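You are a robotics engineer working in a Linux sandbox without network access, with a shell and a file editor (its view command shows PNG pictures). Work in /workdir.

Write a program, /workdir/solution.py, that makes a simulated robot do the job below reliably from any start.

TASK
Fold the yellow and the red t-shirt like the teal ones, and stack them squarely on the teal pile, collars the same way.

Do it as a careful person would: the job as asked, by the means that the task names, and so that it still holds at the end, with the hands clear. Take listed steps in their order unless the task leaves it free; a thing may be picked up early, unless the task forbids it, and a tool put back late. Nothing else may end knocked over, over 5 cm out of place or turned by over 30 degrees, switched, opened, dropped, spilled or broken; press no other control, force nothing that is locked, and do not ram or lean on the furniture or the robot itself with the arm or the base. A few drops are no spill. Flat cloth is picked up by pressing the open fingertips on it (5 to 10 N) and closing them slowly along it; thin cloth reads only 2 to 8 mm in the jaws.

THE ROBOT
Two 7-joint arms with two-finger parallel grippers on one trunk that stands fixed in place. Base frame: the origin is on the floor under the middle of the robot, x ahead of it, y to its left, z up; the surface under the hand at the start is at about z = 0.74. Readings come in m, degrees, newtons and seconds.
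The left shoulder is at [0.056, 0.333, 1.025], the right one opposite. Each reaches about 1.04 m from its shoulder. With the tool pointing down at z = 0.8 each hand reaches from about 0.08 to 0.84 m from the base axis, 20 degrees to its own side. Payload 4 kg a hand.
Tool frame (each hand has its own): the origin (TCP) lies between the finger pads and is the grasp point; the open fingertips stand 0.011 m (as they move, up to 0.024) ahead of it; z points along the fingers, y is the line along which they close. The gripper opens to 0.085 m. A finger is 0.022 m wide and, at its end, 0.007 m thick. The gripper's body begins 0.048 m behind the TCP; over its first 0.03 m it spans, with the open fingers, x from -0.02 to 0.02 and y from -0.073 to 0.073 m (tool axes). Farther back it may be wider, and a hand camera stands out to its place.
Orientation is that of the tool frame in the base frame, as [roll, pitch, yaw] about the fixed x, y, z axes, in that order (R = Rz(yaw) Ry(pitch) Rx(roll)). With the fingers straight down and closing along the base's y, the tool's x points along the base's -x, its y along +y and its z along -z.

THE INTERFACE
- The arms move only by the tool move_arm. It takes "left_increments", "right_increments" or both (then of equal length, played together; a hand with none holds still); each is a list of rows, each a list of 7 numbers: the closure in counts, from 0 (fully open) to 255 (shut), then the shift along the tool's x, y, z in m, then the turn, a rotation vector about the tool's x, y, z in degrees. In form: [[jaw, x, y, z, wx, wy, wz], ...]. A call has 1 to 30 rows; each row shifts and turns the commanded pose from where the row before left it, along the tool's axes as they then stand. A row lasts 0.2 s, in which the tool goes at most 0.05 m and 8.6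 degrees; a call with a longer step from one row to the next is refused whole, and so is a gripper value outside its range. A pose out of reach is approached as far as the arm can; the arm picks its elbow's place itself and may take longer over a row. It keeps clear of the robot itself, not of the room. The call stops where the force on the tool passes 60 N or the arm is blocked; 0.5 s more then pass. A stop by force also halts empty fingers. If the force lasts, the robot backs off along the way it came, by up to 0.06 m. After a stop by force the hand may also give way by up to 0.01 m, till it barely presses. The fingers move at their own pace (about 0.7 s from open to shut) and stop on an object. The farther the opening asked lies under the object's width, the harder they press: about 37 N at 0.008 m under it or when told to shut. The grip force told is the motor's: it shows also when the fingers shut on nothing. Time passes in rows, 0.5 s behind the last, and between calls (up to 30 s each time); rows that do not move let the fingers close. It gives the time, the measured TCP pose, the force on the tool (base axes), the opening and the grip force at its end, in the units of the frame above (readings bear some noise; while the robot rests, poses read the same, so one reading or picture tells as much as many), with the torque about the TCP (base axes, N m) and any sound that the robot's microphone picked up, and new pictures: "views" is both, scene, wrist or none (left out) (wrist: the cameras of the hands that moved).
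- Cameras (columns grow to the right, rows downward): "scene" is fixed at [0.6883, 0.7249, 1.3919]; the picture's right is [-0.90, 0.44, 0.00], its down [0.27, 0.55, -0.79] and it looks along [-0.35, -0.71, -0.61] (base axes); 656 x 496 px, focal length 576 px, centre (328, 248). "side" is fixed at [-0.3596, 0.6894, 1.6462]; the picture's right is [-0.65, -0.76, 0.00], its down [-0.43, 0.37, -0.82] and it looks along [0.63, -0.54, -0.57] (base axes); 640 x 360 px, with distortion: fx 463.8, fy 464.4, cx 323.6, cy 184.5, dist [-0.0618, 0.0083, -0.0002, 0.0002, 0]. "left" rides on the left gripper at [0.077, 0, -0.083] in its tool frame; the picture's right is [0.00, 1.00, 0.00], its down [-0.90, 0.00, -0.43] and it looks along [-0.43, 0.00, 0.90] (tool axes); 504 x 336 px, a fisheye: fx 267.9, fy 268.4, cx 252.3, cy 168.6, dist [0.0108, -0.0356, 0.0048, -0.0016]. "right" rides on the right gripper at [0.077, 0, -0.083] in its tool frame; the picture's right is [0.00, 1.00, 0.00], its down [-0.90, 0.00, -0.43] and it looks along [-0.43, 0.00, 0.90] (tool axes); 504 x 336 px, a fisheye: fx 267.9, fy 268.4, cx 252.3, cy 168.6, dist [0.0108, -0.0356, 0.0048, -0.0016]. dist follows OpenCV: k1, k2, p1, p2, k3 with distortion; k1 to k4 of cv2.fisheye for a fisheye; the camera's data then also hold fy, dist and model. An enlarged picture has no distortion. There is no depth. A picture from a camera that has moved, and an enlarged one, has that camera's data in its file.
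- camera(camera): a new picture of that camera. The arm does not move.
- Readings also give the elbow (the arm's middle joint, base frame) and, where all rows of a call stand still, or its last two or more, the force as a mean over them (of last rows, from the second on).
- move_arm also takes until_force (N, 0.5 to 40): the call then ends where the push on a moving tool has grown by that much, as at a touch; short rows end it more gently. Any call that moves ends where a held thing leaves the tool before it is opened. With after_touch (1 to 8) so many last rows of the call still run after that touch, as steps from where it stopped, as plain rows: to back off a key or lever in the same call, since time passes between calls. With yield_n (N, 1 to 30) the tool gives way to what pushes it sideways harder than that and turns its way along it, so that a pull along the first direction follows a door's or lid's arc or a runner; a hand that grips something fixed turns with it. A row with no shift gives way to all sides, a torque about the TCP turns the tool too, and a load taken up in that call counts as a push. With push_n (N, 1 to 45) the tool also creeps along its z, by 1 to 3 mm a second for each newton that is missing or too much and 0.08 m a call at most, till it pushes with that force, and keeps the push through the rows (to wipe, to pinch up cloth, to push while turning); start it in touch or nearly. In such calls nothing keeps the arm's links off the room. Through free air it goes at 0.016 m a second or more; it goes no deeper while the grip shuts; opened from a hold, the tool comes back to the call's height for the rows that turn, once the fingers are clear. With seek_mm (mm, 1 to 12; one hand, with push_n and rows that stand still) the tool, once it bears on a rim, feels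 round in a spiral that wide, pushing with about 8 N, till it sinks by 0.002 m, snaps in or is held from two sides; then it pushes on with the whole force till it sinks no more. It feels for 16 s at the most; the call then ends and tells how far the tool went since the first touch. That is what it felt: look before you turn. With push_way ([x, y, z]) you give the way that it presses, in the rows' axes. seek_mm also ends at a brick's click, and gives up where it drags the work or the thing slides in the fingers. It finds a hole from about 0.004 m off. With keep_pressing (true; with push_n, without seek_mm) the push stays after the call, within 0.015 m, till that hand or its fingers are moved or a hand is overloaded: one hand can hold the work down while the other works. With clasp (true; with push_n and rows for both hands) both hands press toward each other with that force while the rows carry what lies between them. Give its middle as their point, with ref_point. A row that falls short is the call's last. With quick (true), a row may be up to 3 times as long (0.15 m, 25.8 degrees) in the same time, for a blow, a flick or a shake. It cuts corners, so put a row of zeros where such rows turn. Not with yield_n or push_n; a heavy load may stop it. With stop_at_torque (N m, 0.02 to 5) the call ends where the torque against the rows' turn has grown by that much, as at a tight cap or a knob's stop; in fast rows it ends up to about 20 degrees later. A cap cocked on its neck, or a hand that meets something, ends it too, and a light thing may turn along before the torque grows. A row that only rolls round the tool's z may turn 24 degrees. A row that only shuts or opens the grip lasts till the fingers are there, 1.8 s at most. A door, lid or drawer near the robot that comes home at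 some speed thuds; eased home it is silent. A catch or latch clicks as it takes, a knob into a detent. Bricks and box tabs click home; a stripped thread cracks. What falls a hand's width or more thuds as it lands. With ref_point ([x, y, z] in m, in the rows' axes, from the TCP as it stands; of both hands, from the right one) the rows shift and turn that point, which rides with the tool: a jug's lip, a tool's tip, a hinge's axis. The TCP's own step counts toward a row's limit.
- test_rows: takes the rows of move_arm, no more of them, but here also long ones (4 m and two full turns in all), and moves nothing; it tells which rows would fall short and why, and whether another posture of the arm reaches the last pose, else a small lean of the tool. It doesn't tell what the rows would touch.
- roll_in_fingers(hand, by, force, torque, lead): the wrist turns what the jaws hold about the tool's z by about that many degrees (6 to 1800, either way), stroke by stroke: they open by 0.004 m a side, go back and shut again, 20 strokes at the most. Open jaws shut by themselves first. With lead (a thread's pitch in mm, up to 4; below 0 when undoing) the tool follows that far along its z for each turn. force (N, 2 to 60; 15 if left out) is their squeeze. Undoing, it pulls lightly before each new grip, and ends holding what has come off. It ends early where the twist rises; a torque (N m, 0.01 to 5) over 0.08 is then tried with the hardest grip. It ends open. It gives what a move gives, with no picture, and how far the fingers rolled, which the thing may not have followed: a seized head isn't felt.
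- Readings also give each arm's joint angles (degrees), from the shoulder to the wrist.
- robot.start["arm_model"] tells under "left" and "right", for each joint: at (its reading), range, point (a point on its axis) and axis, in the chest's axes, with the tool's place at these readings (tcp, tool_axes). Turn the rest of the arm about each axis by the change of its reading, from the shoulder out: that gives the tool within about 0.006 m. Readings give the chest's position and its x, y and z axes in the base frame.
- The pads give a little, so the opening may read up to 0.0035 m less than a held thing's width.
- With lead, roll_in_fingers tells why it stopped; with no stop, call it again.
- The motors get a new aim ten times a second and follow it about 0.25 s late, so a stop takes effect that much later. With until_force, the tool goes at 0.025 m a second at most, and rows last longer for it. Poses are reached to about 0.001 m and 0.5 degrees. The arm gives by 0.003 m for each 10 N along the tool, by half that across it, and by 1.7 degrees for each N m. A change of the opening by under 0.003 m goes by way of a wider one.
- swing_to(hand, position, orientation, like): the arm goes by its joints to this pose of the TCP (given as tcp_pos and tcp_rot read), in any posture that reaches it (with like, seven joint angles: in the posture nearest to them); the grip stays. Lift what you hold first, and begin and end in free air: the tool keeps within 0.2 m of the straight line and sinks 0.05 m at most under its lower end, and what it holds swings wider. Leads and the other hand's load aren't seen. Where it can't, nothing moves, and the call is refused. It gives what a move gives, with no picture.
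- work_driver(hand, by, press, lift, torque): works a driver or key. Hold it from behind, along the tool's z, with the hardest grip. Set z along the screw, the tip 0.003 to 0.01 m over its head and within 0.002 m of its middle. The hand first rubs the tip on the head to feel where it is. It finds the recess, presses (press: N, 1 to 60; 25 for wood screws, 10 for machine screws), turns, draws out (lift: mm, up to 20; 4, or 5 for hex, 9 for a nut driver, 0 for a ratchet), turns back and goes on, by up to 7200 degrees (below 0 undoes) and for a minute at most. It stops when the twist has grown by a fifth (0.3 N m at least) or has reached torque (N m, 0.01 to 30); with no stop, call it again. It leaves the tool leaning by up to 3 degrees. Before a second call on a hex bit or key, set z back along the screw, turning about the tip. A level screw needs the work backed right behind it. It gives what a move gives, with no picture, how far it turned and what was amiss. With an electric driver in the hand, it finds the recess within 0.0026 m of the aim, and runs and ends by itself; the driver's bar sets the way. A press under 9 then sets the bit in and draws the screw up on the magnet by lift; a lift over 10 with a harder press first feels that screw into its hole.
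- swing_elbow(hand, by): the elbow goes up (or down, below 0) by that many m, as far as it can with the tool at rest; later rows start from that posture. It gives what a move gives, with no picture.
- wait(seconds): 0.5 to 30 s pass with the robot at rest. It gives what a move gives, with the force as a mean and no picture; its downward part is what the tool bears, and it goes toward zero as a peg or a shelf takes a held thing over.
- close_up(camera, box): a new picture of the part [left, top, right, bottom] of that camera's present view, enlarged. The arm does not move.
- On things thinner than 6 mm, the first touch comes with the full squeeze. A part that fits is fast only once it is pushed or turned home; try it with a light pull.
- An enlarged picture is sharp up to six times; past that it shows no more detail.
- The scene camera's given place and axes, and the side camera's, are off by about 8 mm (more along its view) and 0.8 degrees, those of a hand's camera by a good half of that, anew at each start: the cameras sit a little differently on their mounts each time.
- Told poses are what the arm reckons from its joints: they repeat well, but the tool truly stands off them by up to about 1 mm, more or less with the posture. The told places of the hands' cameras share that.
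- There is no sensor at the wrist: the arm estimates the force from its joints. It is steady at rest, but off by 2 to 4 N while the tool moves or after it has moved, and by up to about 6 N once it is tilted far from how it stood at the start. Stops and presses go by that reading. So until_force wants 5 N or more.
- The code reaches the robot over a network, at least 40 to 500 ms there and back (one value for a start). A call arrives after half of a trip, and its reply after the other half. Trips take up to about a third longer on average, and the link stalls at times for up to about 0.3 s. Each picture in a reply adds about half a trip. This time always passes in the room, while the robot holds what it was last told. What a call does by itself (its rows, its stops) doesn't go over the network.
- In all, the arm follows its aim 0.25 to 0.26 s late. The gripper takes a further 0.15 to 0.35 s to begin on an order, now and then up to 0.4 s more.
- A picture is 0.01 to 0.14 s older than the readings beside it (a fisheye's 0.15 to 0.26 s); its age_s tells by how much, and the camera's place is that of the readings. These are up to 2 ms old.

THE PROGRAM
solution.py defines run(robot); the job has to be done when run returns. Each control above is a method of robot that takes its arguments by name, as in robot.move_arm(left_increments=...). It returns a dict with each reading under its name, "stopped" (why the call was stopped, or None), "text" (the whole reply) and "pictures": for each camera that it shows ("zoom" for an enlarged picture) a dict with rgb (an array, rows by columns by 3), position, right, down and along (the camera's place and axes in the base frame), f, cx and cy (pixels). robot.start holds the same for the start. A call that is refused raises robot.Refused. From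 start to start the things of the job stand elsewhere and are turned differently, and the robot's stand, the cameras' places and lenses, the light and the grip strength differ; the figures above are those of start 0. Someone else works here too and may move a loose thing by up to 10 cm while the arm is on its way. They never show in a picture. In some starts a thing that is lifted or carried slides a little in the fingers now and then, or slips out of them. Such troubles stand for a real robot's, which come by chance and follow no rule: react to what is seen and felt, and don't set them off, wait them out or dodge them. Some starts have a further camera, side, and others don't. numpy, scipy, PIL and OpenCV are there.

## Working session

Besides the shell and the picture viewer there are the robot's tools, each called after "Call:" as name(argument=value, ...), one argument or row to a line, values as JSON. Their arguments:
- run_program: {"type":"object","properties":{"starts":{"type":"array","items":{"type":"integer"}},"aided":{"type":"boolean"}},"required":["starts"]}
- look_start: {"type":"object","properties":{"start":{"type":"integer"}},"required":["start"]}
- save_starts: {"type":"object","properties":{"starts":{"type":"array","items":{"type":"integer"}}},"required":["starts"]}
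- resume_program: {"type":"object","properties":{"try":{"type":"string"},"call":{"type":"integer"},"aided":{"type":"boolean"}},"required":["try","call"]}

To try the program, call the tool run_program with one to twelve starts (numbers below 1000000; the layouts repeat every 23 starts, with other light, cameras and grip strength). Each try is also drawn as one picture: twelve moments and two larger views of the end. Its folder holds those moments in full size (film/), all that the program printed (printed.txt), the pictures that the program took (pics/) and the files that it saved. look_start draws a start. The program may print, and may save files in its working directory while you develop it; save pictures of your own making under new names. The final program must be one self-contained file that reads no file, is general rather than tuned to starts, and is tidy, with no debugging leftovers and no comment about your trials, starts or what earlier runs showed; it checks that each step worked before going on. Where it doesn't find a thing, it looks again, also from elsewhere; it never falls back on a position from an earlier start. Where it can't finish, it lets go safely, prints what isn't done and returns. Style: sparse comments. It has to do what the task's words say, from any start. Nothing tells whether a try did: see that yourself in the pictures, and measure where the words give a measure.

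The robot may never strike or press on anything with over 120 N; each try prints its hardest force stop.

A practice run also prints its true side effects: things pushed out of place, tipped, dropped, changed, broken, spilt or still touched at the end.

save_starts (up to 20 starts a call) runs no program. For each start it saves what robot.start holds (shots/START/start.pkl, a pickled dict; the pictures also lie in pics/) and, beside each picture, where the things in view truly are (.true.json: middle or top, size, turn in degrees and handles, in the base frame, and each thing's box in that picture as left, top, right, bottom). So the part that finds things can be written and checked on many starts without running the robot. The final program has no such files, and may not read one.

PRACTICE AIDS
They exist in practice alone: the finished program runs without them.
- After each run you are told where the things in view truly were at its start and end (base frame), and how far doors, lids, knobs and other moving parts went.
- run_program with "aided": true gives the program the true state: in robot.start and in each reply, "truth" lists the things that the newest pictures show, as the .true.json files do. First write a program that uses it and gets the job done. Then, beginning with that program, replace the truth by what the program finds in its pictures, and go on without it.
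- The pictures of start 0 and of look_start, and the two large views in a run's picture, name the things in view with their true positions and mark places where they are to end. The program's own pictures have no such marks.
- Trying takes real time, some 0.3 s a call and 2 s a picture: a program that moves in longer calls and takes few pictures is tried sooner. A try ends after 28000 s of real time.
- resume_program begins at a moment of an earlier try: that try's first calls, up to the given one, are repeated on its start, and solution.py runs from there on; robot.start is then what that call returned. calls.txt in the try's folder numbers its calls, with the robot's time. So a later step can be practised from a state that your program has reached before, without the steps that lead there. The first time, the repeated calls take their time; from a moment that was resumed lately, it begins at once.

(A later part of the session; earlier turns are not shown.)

View /workdir/tmp/m.png

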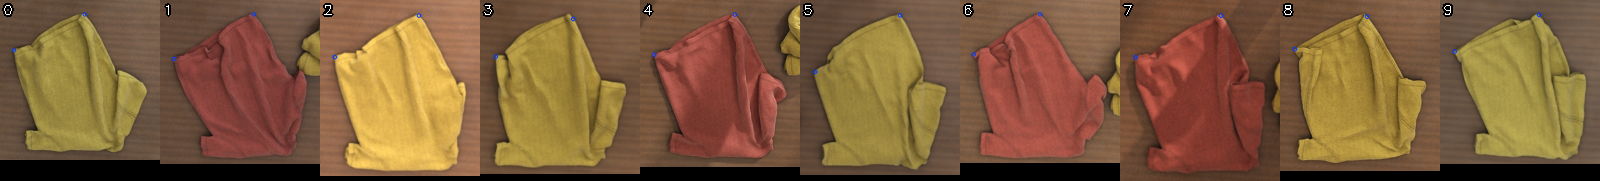

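```bash
cd /workdir && cat build.sh && wc -l src/*.py && cat src/a_arms.py
```

```text
cd /workdir; cat src/a_arms.py src/dev.py src/b_eyes.py src/c_shapes.py src/d_job.py $1 > solution.py; python3 -c "import ast;ast.parse(open(\"solution.py\").read())"
  245 src/a_arms.py
  173 src/b_eyes.py
  134 src/c_shapes.py
  329 src/d_job.py
   40 src/dev.py
   98 src/j1.py
 1019 total
"""Spreads out the yellow and the red t-shirt, folds them and stacks them on the teal pile."""
import itertools

import cv2
import numpy as np
from scipy import ndimage, optimize
from scipy.spatial.transform import Rotation

HANDS = LEFT, RIGHT = "left", "right"
SIDE = {LEFT: 1, RIGHT: -1}
COLOURS = "yellow", "red"
KEEP = np.nan
OPEN = 0.085
UPPER_ARM, FOREARM, WRIST_TO_TCP, TCP_TO_TIP = 0.42, 0.314, 0.31, 0.024


class Mishap(Exception):
    """A step did not work; the job goes on from a new look."""


def unit(vector):
    return np.asarray(vector, float) / (np.linalg.norm(vector) + 1e-12)


def toward(degrees):
    return np.array([np.cos(np.radians(degrees)), np.sin(np.radians(degrees))])


def bearing(vector):
    return np.degrees(np.arctan2(vector[1], vector[0]))


def across(vector):
    return np.array([-vector[1], vector[0]])


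def wrap(degrees, period=360):
    return (degrees + period / 2) % period - period / 2


def way(at=(KEEP, KEEP), height=KEEP, heading=KEEP, lean=(KEEP, KEEP), gap=KEEP):
    """A waypoint: the fingertips' place and height over the table, the side that the camera
    is on, how far and which way the fingers point off the vertical, and their opening."""
    return np.array([*at, height, heading, *lean, gap], float)


def tilt(lean):
    return Rotation.from_rotvec([lean[1], -lean[0], 0], degrees=True)


class Arms:
    """Turns waypoints into rows of move_arm."""

    def __init__(self, robot):
        self.robot = robot
        self.state = robot.start
        self.table = 0.74
        chest = np.array(self.state["chest position"])
        self.shoulder = {h: chest + robot.start["arm_model"][h]["point"][1] for h in HANDS}
        self.way = {h: way(heading=0, gap=OPEN) for h in HANDS}
        self.pose = {}
        for hand in HANDS:
            self.adopt_reading(hand)

    def reading(self, hand):
        return (np.array(self.state[hand + "_tcp_pos"]),
                Rotation.from_euler("xyz", self.state[hand + "_tcp_rot"], degrees=True))

    def adopt_reading(self, hand):
        place, turn = self.reading(hand)
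        along = turn.apply([0, 0, 1])
        lean = unit(along[:2]) * np.degrees(np.arccos(np.clip(-along[2], -1, 1)))
        heading, gap = self.way[hand][[3, 6]]
        heading += wrap(bearing((tilt(lean).inv() * turn).apply([1, 0, 0])) - heading)
        tip = place + self.tip_offset(turn, gap)
        self.way[hand] = way(tip[:2], tip[2] - self.table, heading, lean, gap)
        self.pose[hand] = place, turn

    @staticmethod
    def tip_offset(turn, gap):
        x, y, z = turn.as_matrix().T
        lowest_corner = 0.010 * abs(x[2]) + (gap / 2 + 0.005) * abs(y[2])
        return z * (TCP_TO_TIP - 0.013 * (gap / OPEN) ** 2.7) - [0, 0, lowest_corner]

    @staticmethod
    def elbow(hand, wrist):
        """The elbow's place from the shoulder: up, and a little away from the other arm."""
        distance, out = min(np.linalg.norm(wrist), 0.73), unit(wrist)
        foot = (UPPER_ARM ** 2 - FOREARM ** 2 + distance ** 2) / (2 * distance)
        up = unit([0, 0, 1] - out * out[2])
        return out * foot + np.sqrt(UPPER_ARM ** 2 - foot ** 2) * (toward(15 * SIDE[hand]) @ [up, np.cross(up, out)])

    def posture(self, hand, place, turn):
        """The joint angles and the elbow's place for a pose of the tool."""
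        x, _, z = turn.as_matrix().T
        wrist = place - WRIST_TO_TCP * z - self.shoulder[hand]
        elbow = self.elbow(hand, wrist)
        frame, angles = Rotation.identity(), []
        for link, neutral in ((elbow, bearing(wrist)), (wrist - elbow, 0), (z, 0)):
            local = frame.inv().apply(unit(link))
            roll, bend = bearing(local), np.degrees(np.arccos(local[2]))
            if abs(wrap(roll - neutral)) > 90:
                roll, bend = wrap(roll + 180), -bend
            frame = frame * Rotation.from_euler("ZY", [roll, bend], degrees=True)
            angles += [roll, bend]
        angles.append(bearing(frame.inv().apply(-x)))
        side = SIDE[hand]
        return np.multiply(angles, [-side, 1, side, 1, side, 1, side]), self.shoulder[hand] + elbow

    def strain(self, hand, tip, lean):
        """1 where the arm is overstretched, -1 where it is cramped, else 0."""
        slant = np.radians(np.hypot(*lean))
        along = np.append(unit(lean) * np.sin(slant), -np.cos(slant))
        wrist = tip - (WRIST_TO_TCP + TCP_TO_TIP) * along - self.shoulder[hand]
        if np.linalg.norm(wrist) > 0.715:
            return 1
        if np.linalg.norm(wrist) < 0.275 or np.hypot(*wrist[:2]) < 0.12:
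            return -1
        return int(unit(wrist - self.elbow(hand, wrist)) @ along < np.cos(np.radians(108)))

    def reachable_lean(self, hand, at, height, lean=(0, 0)):
        tip, lean = np.append(at, self.table + height), np.array(lean, float)
        outward = self.strain(hand, tip, lean) * unit(at - self.shoulder[hand][:2])
        for extra in np.arange(0, 90, 0.5):
            if not self.strain(hand, tip, lean + extra * outward):
                break
        return lean + extra * outward

    def tool_pose(self, hand, point):
        lean = self.reachable_lean(hand, point[:2], point[2], point[4:6])
        turn = tilt(lean) * Rotation.from_euler("xz", [180, point[3]], degrees=True)
        return point[:3] + [0, 0, self.table] - self.tip_offset(turn, point[6]), turn

    def rows_to(self, hand, goal, count):
        place, turn = self.pose[hand]
        rows = []
        for point in np.linspace(self.way[hand], goal, count + 1)[1:]:
            new_place, new_turn = self.tool_pose(hand, point)
            rows.append([round(255 * (1 - point[6] / OPEN)), *turn.inv().apply(new_place - place),
                         *(turn.inv() * new_turn).as_rotvec(degrees=True)])
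            place, turn = new_place, new_turn
        return np.array(rows, float)

    def completed(self, hand, point):
        return np.where(np.isnan(point), self.way[hand], point)

    def plan(self, step, hands, pace):
        goals = {h: self.completed(h, step.get(h, way())) for h in hands}
        count = max(step.get("rows", 1), *(int(abs(goals[h] - self.way[h])[3] / 30) for h in hands))
        while count < 120:
            rows = {h: self.rows_to(h, goals[h], count) for h in hands}
            both = np.vstack(list(rows.values()))
            excess = max(np.linalg.norm(both[:, 1:4], axis=1).max() / 0.048,
                         np.linalg.norm(both[:, 4:], axis=1).max() / 8.4) / pace
            if excess <= 1:
                ways = {h: np.linspace(self.way[h], goals[h], count + 1)[1:] for h in hands}
                for hand in hands:
                    self.way[hand], self.pose[hand] = goals[hand], self.tool_pose(hand, goals[hand])
                return [{h: (rows[h][i].tolist(), ways[h][i]) for h in hands} for i in range(count)]
            count = max(count + 1, int(count * min(excess, 2)))
        raise Mishap("no way to the pose")

    def move(self, *steps, **options):
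        """Each step maps hands to waypoints, and "rows" to the least number of rows to take."""
        hands = [h for h in HANDS if any(h in step for step in steps)]
        reached = dict(self.way)
        for hand in hands:
            if self.way[hand][2] > 0.1 and self.way[hand][6] > 0:
                self.pose[hand] = self.reading(hand)
        try:
            pace = 2.5 if options.get("quick") else 1
            rows = [row for step in steps for row in self.plan(step, hands, pace)]
            for first in range(0, len(rows), 30):
                call = rows[first:first + 30]
                increments = {h + "_increments": [row[h][0] for row in call] for h in hands}
                self.state = self.robot.move_arm(**increments, **options)
                for hand in hands:
                    reached[hand] = way(heading=call[len(call) // 2][hand][1][3], gap=call[-1][hand][1][6])
                if self.state["stopped"]:
                    raise Mishap(self.state["stopped"])
            if any(np.linalg.norm(self.pose[h][0] - self.state[h + "_tcp_pos"]) > 0.02 for h in hands):
                raise Mishap("the arm fell short")
        except (Mishap, self.robot.Refused) as trouble:
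            self.way = reached
            for hand in hands:
                self.adopt_reading(hand)
            if "until_force" not in options:
                raise Mishap(str(trouble)) from None

    def swing(self, goals):
        """Goes to waypoints by the joints, which also sets the elbows."""
        waiting = dict(goals)
        for hand in 2 * list(goals):
            if hand not in waiting:
                continue
            goal = np.append(goals[hand][:6], self.way[hand][6])
            place, turn = self.tool_pose(hand, goal)
            try:
                self.state = self.robot.swing_to(
                    hand=hand, position=place.tolist(), orientation=turn.as_euler("xyz", degrees=True).tolist(),
                    like=self.posture(hand, place, turn)[0].tolist())
            except self.robot.Refused:
                continue
            self.way[hand] = goal
            self.adopt_reading(hand)
            if not self.state["stopped"]:
                self.way[hand] = goal
                del waiting[hand]
        return not waiting

    def travel(self, goals, elbow_slack=0.08):
        """Takes empty hands through free air; a hand without a goal stands aside."""
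        for hand, other in (HANDS, HANDS[::-1]):
            if hand not in goals:
                aside = SIDE[hand] * max(0.4, SIDE[hand] * goals[other][1] + 0.4)
                goals = {**goals, hand: way((0.47, aside), 0.28, 0, (0, 0))}
        goals = {h: self.completed(h, goal) for h, goal in goals.items()}
        try:
            self.move(goals, {"rows": 1}, quick=True)
        except Mishap:
            if not self.swing(goals):
                raise
            self.move(goals)
        self.swing({h: goal for h, goal in goals.items()
                    if np.linalg.norm(self.posture(h, *self.pose[h])[1] - self.state[h + "_elbow"]) > elbow_slack
                    or np.abs(self.state[h + "_joint angles"][:5:2]).max() > 130})

    def at(self, hand):
        return self.way[hand][:2].copy()

    def holds(self, hand):
        return self.state[hand + "_gripper_width"] > 0.001

    def heading_for(self, hand, at, closing, turn=0, away=(0, 0)):
        """Of the two headings that close the fingers along a line, the one that suits the wrist."""
        middle = bearing(at - self.shoulder[hand][:2])
        nearest = middle + wrap(bearing(closing) + 90 - middle, 180)

        def cost(heading):
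            twist = max(abs(heading - middle), abs(heading + turn - middle))
            return twist + 10 * max(twist - 125, 0) - 100 * toward(heading) @ away

        return min(nearest + np.array([-180, 0, 180]), key=cost)
```

```bash
cd /workdir && cat src/b_eyes.py src/c_shapes.py
```

```text
PIXEL = 0.001


def project(picture, points):
    ray = points - np.float32(picture["position"])
    x, y, z = (ray @ np.float32(picture[axis]) for axis in ("right", "down", "along"))
    if picture.get("model") == "fisheye":
        radius = np.hypot(x, y) + 1e-9
        angle = np.minimum(np.arctan2(radius, z), 1.4)
        scale = angle * np.polyval([*picture["dist"][::-1], 1], angle ** 2) / radius
    else:
        scale = 1 / np.maximum(z, 1e-3)
    columns = picture["cx"] + picture["f"] * x * scale
    rows = picture["cy"] + picture.get("fy", picture["f"]) * y * scale
    return np.float32(columns), np.float32(rows)


class View:
    """A picture laid out on a level plane: rows run along the base's x, columns along its y."""

    def __init__(self, picture, low, high, level, table_tint=None, pixel=PIXEL):
        self.low, self.pixel = np.array(low, float), pixel
        x, y = np.float32(np.mgrid[low[0]:high[0]:pixel, low[1]:high[1]:pixel])
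        columns, rows = project(picture, np.dstack([x, y, np.full_like(x, level)]))
        self.rgb = cv2.remap(picture["rgb"], columns, rows, cv2.INTER_CUBIC)
        self.seen = self.rgb.any(axis=2)
        log = np.log(cv2.GaussianBlur(np.float32(self.rgb), (0, 0), 1.2) + 6)
        tint = log[..., :2] - log[..., 1:]
        sample = tint[::4, ::4][self.seen[::4, ::4]]
        if table_tint is not None:
            sample = np.vstack([sample[np.linalg.norm(sample - table_tint, axis=1) < 0.15], table_tint])
        self.table_tint = np.float32(np.median(sample, axis=0))
        # Glare and shade change the table's warmth but hardly its hue.
        self.hue = (tint - self.table_tint) @ np.float32([-0.62, 0.78])
        self.warmth = (tint - self.table_tint) @ np.float32([0.78, 0.62])

    def likeness(self, colour):
        if colour == "yellow":
            return np.where(self.warmth > -0.25, self.hue / 0.44, 0)
        if colour == "red":
            return np.where(self.warmth > -0.12, self.hue / -0.32, 0)
        return np.minimum(self.warmth / -0.7, self.hue / 0.28)

    def find(self, colour):
        likeness = self.likeness(colour)
        mask = cv2.morphologyEx(np.uint8((likeness > 0.5) & self.seen), cv2.MORPH_OPEN, np.ones((3, 3)))
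        labels, _ = ndimage.label(cv2.morphologyEx(mask, cv2.MORPH_CLOSE, np.ones((5, 5))))
        sizes = np.bincount(labels[(likeness > 0.7) & (labels > 0)], minlength=1)
        if sizes.max() * self.pixel ** 2 < 0.004:
            return None
        return Patch(self, colour, ndimage.binary_fill_holes(labels == sizes.argmax()))

    def sample(self, image, points):
        cells = np.moveaxis((np.asarray(points) - self.low) / self.pixel, -1, 0)
        return ndimage.map_coordinates(image, cells, output=np.float32, order=1, mode="nearest")


class Patch:
    """The silhouette of a piece of cloth."""

    def __init__(self, view, colour, mask):
        self.view, self.colour, self.mask = view, colour, mask
        contour = max(cv2.findContours(np.uint8(mask), cv2.RETR_EXTERNAL, cv2.CHAIN_APPROX_NONE)[0], key=len)
        outline = view.low + contour[:, 0, ::-1] * view.pixel
        self.outline = ndimage.gaussian_filter1d(outline, 2, axis=0, mode="wrap")
        self.points = view.low + np.argwhere(mask[::2, ::2]) * 2 * view.pixel
        self.centre = self.points.mean(axis=0)
        self.area = mask.sum() * view.pixel ** 2
        self.low, self.high = self.outline.min(axis=0), self.outline.max(axis=0)
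        self.whole = not (mask & ~ndimage.binary_erosion(view.seen | mask, iterations=4)).any()

    def shows_print(self):
        brightness = self.view.rgb.max(axis=2)
        foreign = self.mask & (self.view.likeness(self.colour) < 0.2) & (brightness < 250)
        foreign &= brightness > 0.6 * np.median(brightness[self.mask])
        return ndimage.binary_opening(foreign, iterations=3).sum() * self.view.pixel ** 2 > 0.0004

    def extreme(self, direction):
        return self.outline[np.argmax(self.outline @ direction)]

    def diameter(self):
        ends = [(self.extreme(toward(a)), self.extreme(-toward(a))) for a in range(0, 180, 3)]
        return max(ends, key=lambda pair: np.linalg.norm(pair[0] - pair[1]))

    def far_corners(self, first, second):
        """The two points that make the largest quadrilateral with two given ones."""
        out = unit(across(second - first))
        out *= np.sign(out @ (self.centre - first))
        corners = [self.extreme(out + unit(first - second)), self.extreme(out + unit(second - first))]
        for _, (i, start) in itertools.product(range(4), enumerate((first, second))):
            normal = across(corners[1 - i] - start)
            corners[i] = self.extreme(normal * np.sign(normal @ (2 * start - first - second)))
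        return corners

    def grip(self, point):
        """A point of the outline with the direction that leads from it into the cloth."""
        around = self.points[np.linalg.norm(self.points - point, axis=1) < 0.045]
        return point, unit(around.mean(axis=0) - point)


class Eyes:
    """Looks at the table from above with the hands' cameras."""

    def __init__(self, robot, arms):
        self.robot, self.arms = robot, arms
        self.offset = {h: np.zeros(2) for h in HANDS}
        self.middle = (arms.at(LEFT) + arms.at(RIGHT)) / 2
        self.tint = {h: View(robot.start["pictures"][h], self.middle - 0.15, self.middle + 0.15,
                             arms.table).table_tint for h in HANDS}

    def view(self, hand, picture, low, high, height, pixel=PIXEL):
        shift = self.offset[hand] @ [picture["right"], picture["down"]]
        picture = {**picture, "position": picture["position"] + shift}
        DEV.view(hand, picture, low, high, self.arms.table + height, self.tint[hand], pixel)  # DEV
        return View(picture, low, high, self.arms.table + height, self.tint[hand], pixel)

    def hover(self, hand, over, heading=0, height=0.48):
        """Holds the camera over a place, looking down."""
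        goal = way(over - 0.03 * toward(heading), height, heading, 26 * toward(heading), OPEN)
        self.arms.travel({hand: goal}, elbow_slack=0.2)

    def wide_view(self, hand):
        picture = self.robot.camera(camera=hand)["pictures"][hand]
        y = picture["position"][1]
        return picture, self.view(hand, picture, (0.1, y - 0.8), (1.1, y + 0.8), 0.025, 0.003)

    def search(self, colour):
        for forward, hand in itertools.product((0, 0.17, -0.12), (RIGHT, LEFT)):
            self.hover(hand, self.middle + [forward, 0.2 * SIDE[hand]])
            patch = self.wide_view(hand)[1].find(colour)
            if patch:
                return patch
        raise Mishap(f"nothing {colour} is in sight")

    def calibrate(self, hand, colour, over):
        """A thing must lie at the same place when the camera is turned half round."""
        centres, axes = [], []
        for heading in (-90 * SIDE[hand], 90 * SIDE[hand]):
            self.hover(hand, over, heading + bearing(over - self.arms.shoulder[hand][:2]), 0.42)
            picture, view = self.wide_view(hand)
            patch = view.find(colour)
            if not patch or not patch.whole:
                return False
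            centres.append(patch.centre)
            axes.append(np.array([picture["right"], picture["down"]])[:, :2].T)
        offset = np.linalg.solve(axes[0] - axes[1], centres[1] - centres[0])
        DEV.say("calib", hand, offset)  # DEV
        if np.linalg.norm(offset) > 0.02:
            return False
        self.offset[hand] += offset
        return True

    def close_view(self, hand, low, high, height):
        y = (low[1] + high[1]) / 2
        self.hover(hand, np.array([low[0] + 0.07, y]))
        lens = self.robot.start["pictures"][hand]
        box = [lens["cx"] - 0.52 * lens["f"], 0, lens["cx"] + 0.52 * lens["f"], lens["cy"] + 0.3 * lens["f"]]
        picture = self.robot.close_up(camera=hand, box=[int(b) for b in box])["pictures"]["zoom"]
        return self.view(hand, picture, (low[0] - 0.08, y - 0.34), (low[0] + 0.56, y + 0.34), height)

    def look(self, colour, low, high, hand=None, height=0.005):
        """The silhouette of the cloth that is expected between two corners."""
        patch = None
        for _ in range(3):
            far_left = (low[1] + high[1]) / 2 > self.middle[1] + 0.12
            patch = self.close_view(hand or (LEFT if far_left else RIGHT), low, high, height).find(colour)
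            if patch and patch.whole and patch.low[0] > low[0] - 0.05:
                break
            patch = patch or self.search(colour)
            low, high = patch.low, patch.high
        return patch


# Half the outline of a flat t-shirt: distance from the hem, distance from the middle line.
HEM_CORNER, ARMPIT, CUFF, SLEEVE_TIP = (0, 0.154), (0.265, 0.154), (0.256, 0.193), (0.34, 0.235)
SHOULDER, COLLAR_TIP = (0.397, 0.135), (0.432, 0.052)
HALF_OUTLINE = np.array([(0, 0), HEM_CORNER, ARMPIT, CUFF, SLEEVE_TIP, SHOULDER, (0.419, 0.068),
                         COLLAR_TIP, (0.422, 0.03), (0.42, 0)])
OUTLINE = np.vstack([HALF_OUTLINE, HALF_OUTLINE[::-1] * [1, -1]])


def trace(corners, step=0.006):
    corners = np.array(corners)
    return np.vstack([np.linspace(a, b, int(np.linalg.norm(b - a) / step) + 1, endpoint=False)
                      for a, b in zip(corners, corners[1:])])


class Frame:
    """Axes on the table: along a shirt toward its collar, and to the side."""

    def __init__(self, origin, angle):
        self.origin, self.angle = np.array(origin), wrap(angle)
        self.along = toward(angle)
        self.side = across(self.along)

    def place(self, points):
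        return self.origin + np.asarray(points) @ [self.along, self.side]

    def local(self, points):
        return (points - self.origin) @ np.array([self.along, self.side]).T


class Shirt(Frame):
    """The flat outline where it agrees best with a silhouette; sides that are folded in are left out."""

    def __init__(self, patch, expected=None, folded=()):
        self.patch = patch
        inside, outside = (cv2.distanceTransform(np.uint8(m), cv2.DIST_L2, 5) for m in (patch.mask, ~patch.mask))
        self.depths = (inside - outside) * patch.view.pixel
        guess = np.append(expected.origin, expected.angle) if expected else self.rough_fit()
        outline = trace(OUTLINE)
        for sign in folded:
            outline = outline[sign * outline[:, 1] < 0.07]

        def misfit(change):
            x, y, angle = guess + change * [0.01, 0.01, 3]
            depth = patch.view.sample(self.depths, Frame((x, y), angle).place(outline))
            return -np.mean(1 / (1 + (depth / 0.009) ** 2))

        best = optimize.minimize(misfit, np.zeros(3), method="Nelder-Mead",
                                 options={"initial_simplex": np.eye(4, 3) - 0.25, "xatol": 0.03})
        x, y, angle = guess + best.x * [0.01, 0.01, 3]
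        super().__init__((x, y), angle)
        body = np.mgrid[0.005:0.4:0.01, -0.145:0.15:0.01].reshape(2, -1).T
        self.cover = np.mean(self.depth(body) > 0)
        polygon = np.float32(OUTLINE)
        self.spill = np.mean([cv2.pointPolygonTest(polygon, tuple(p), True) < -0.015
                              for p in self.local(patch.points[::29])])

    def rough_fit(self, cell=0.005, size=141):
        middle = np.array([0.22, 0])
        cloth = np.zeros((size + 60, size + 60), np.float32)
        cells = np.int32(np.round((self.patch.points - self.patch.centre) / cell)) + len(cloth) // 2
        cloth[tuple(np.clip(cells, 0, len(cloth) - 1).T)] = 1
        fits = []
        for angle in range(0, 360, 4):
            shape = np.zeros((size, size), np.uint8)
            corners = Frame((0, 0), angle).place(OUTLINE - middle) / cell + size // 2
            cv2.fillPoly(shape, [np.int32(np.round(corners[:, ::-1]))], 1)
            shape = np.float32(shape)
            scores = cv2.matchTemplate(cloth, 1.1 * shape - cv2.GaussianBlur(shape, (0, 0), 3), cv2.TM_CCORR)
            shift = np.array(np.unravel_index(scores.argmax(), scores.shape)) - 30
            fits.append((scores.max(), *(self.patch.centre + shift * cell - middle[0] * toward(angle)), angle))
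        return np.array(max(fits)[1:])

    def depth(self, points):
        return self.patch.view.sample(self.depths, self.place(points))

    def support(self, *corners, sign=1, slack=0.013):
        """The share of a stretch of the outline that the cloth's edge follows."""
        return np.mean(abs(self.depth(trace(corners) * [1, sign])) < slack)

    def hem_corner(self, sign):
        return self.local(self.patch.extreme(sign * self.side - 1.2 * self.along))

    def sleeve_tip(self, sign):
        outline = self.local(self.patch.outline)
        return outline[np.argmax(outline @ [0.3, sign])]

    def shoulder(self, sign):
        lengths = np.arange(0.3, 0.42, 0.002)
        covered = self.depth(np.c_[lengths, np.full_like(lengths, sign * SHOULDER[1])]) > 0
        return np.array([lengths[covered].max(initial=0.3), sign * SHOULDER[1]])

    def edge(self, sign, lengths):
        """How far the cloth reaches to one side, at these distances from the hem."""
        outline = self.local(self.patch.outline)
        return np.array([(sign * outline[abs(outline[:, 0] - u) < 0.008, 1]).max(initial=0) for u in lengths])

    def side_support(self, sign):
        return np.array([self.support(*ends, sign=sign) for ends in
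                         ((SHOULDER, COLLAR_TIP), ((0, 0), HEM_CORNER), (HEM_CORNER, (0.22, HEM_CORNER[1])))])

    def side_is_open(self, sign):
        return (self.cover > 0.85 and self.spill < 0.04 and self.support(SHOULDER, COLLAR_TIP, sign=sign, slack=0.02) > 0.8
                and np.linalg.norm(self.hem_corner(sign) * [1, sign] - HEM_CORNER) < 0.035)

    def is_flat(self):
        return self.cover > 0.97 and self.spill < 0.01 and all(
            self.side_support(sign).min() > 0.6 and sign * self.sleeve_tip(sign)[1] > 0.2 for sign in (1, -1))


class Box(Frame):
    """The rectangle round folded cloth, with the origin in the middle of the end without the collar."""

    def __init__(self, patch, angle=None):
        self.patch = patch
        steps = np.roll(patch.outline, 20, axis=0) - patch.outline
        square = np.degrees(np.angle(np.sum((steps @ [1, 1j]) ** 4))) / 4
        if angle is None:
            square += 90 * (np.ptp(patch.outline @ toward(square)) < np.ptp(patch.outline @ toward(square + 90)))
            lengths = patch.points @ toward(square)
            blunt_ahead = np.sum(lengths > lengths.max() - 0.015) > np.sum(lengths < lengths.min() + 0.015)
            angle = square + 180 * blunt_ahead
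        frame = Frame(patch.centre, angle + wrap(square - angle, 90))
        points = frame.local(patch.points)
        # Stretching the inner quantiles gives the sides without what sticks out.
        low, high = np.percentile(points, [5, 95], axis=0)
        back, right = low - (high - low) / 18
        self.width = (high - low)[1] / 0.9
        self.length = points[:, 0].max() - back
        super().__init__(frame.place((back, right + self.width / 2)), frame.angle)
        self.centre = self.place((self.length / 2, 0))
        outline = self.local(patch.outline)
        self.overhang = max(abs(outline[:, 1]).max() - self.width / 2, -outline[:, 0].min())
```

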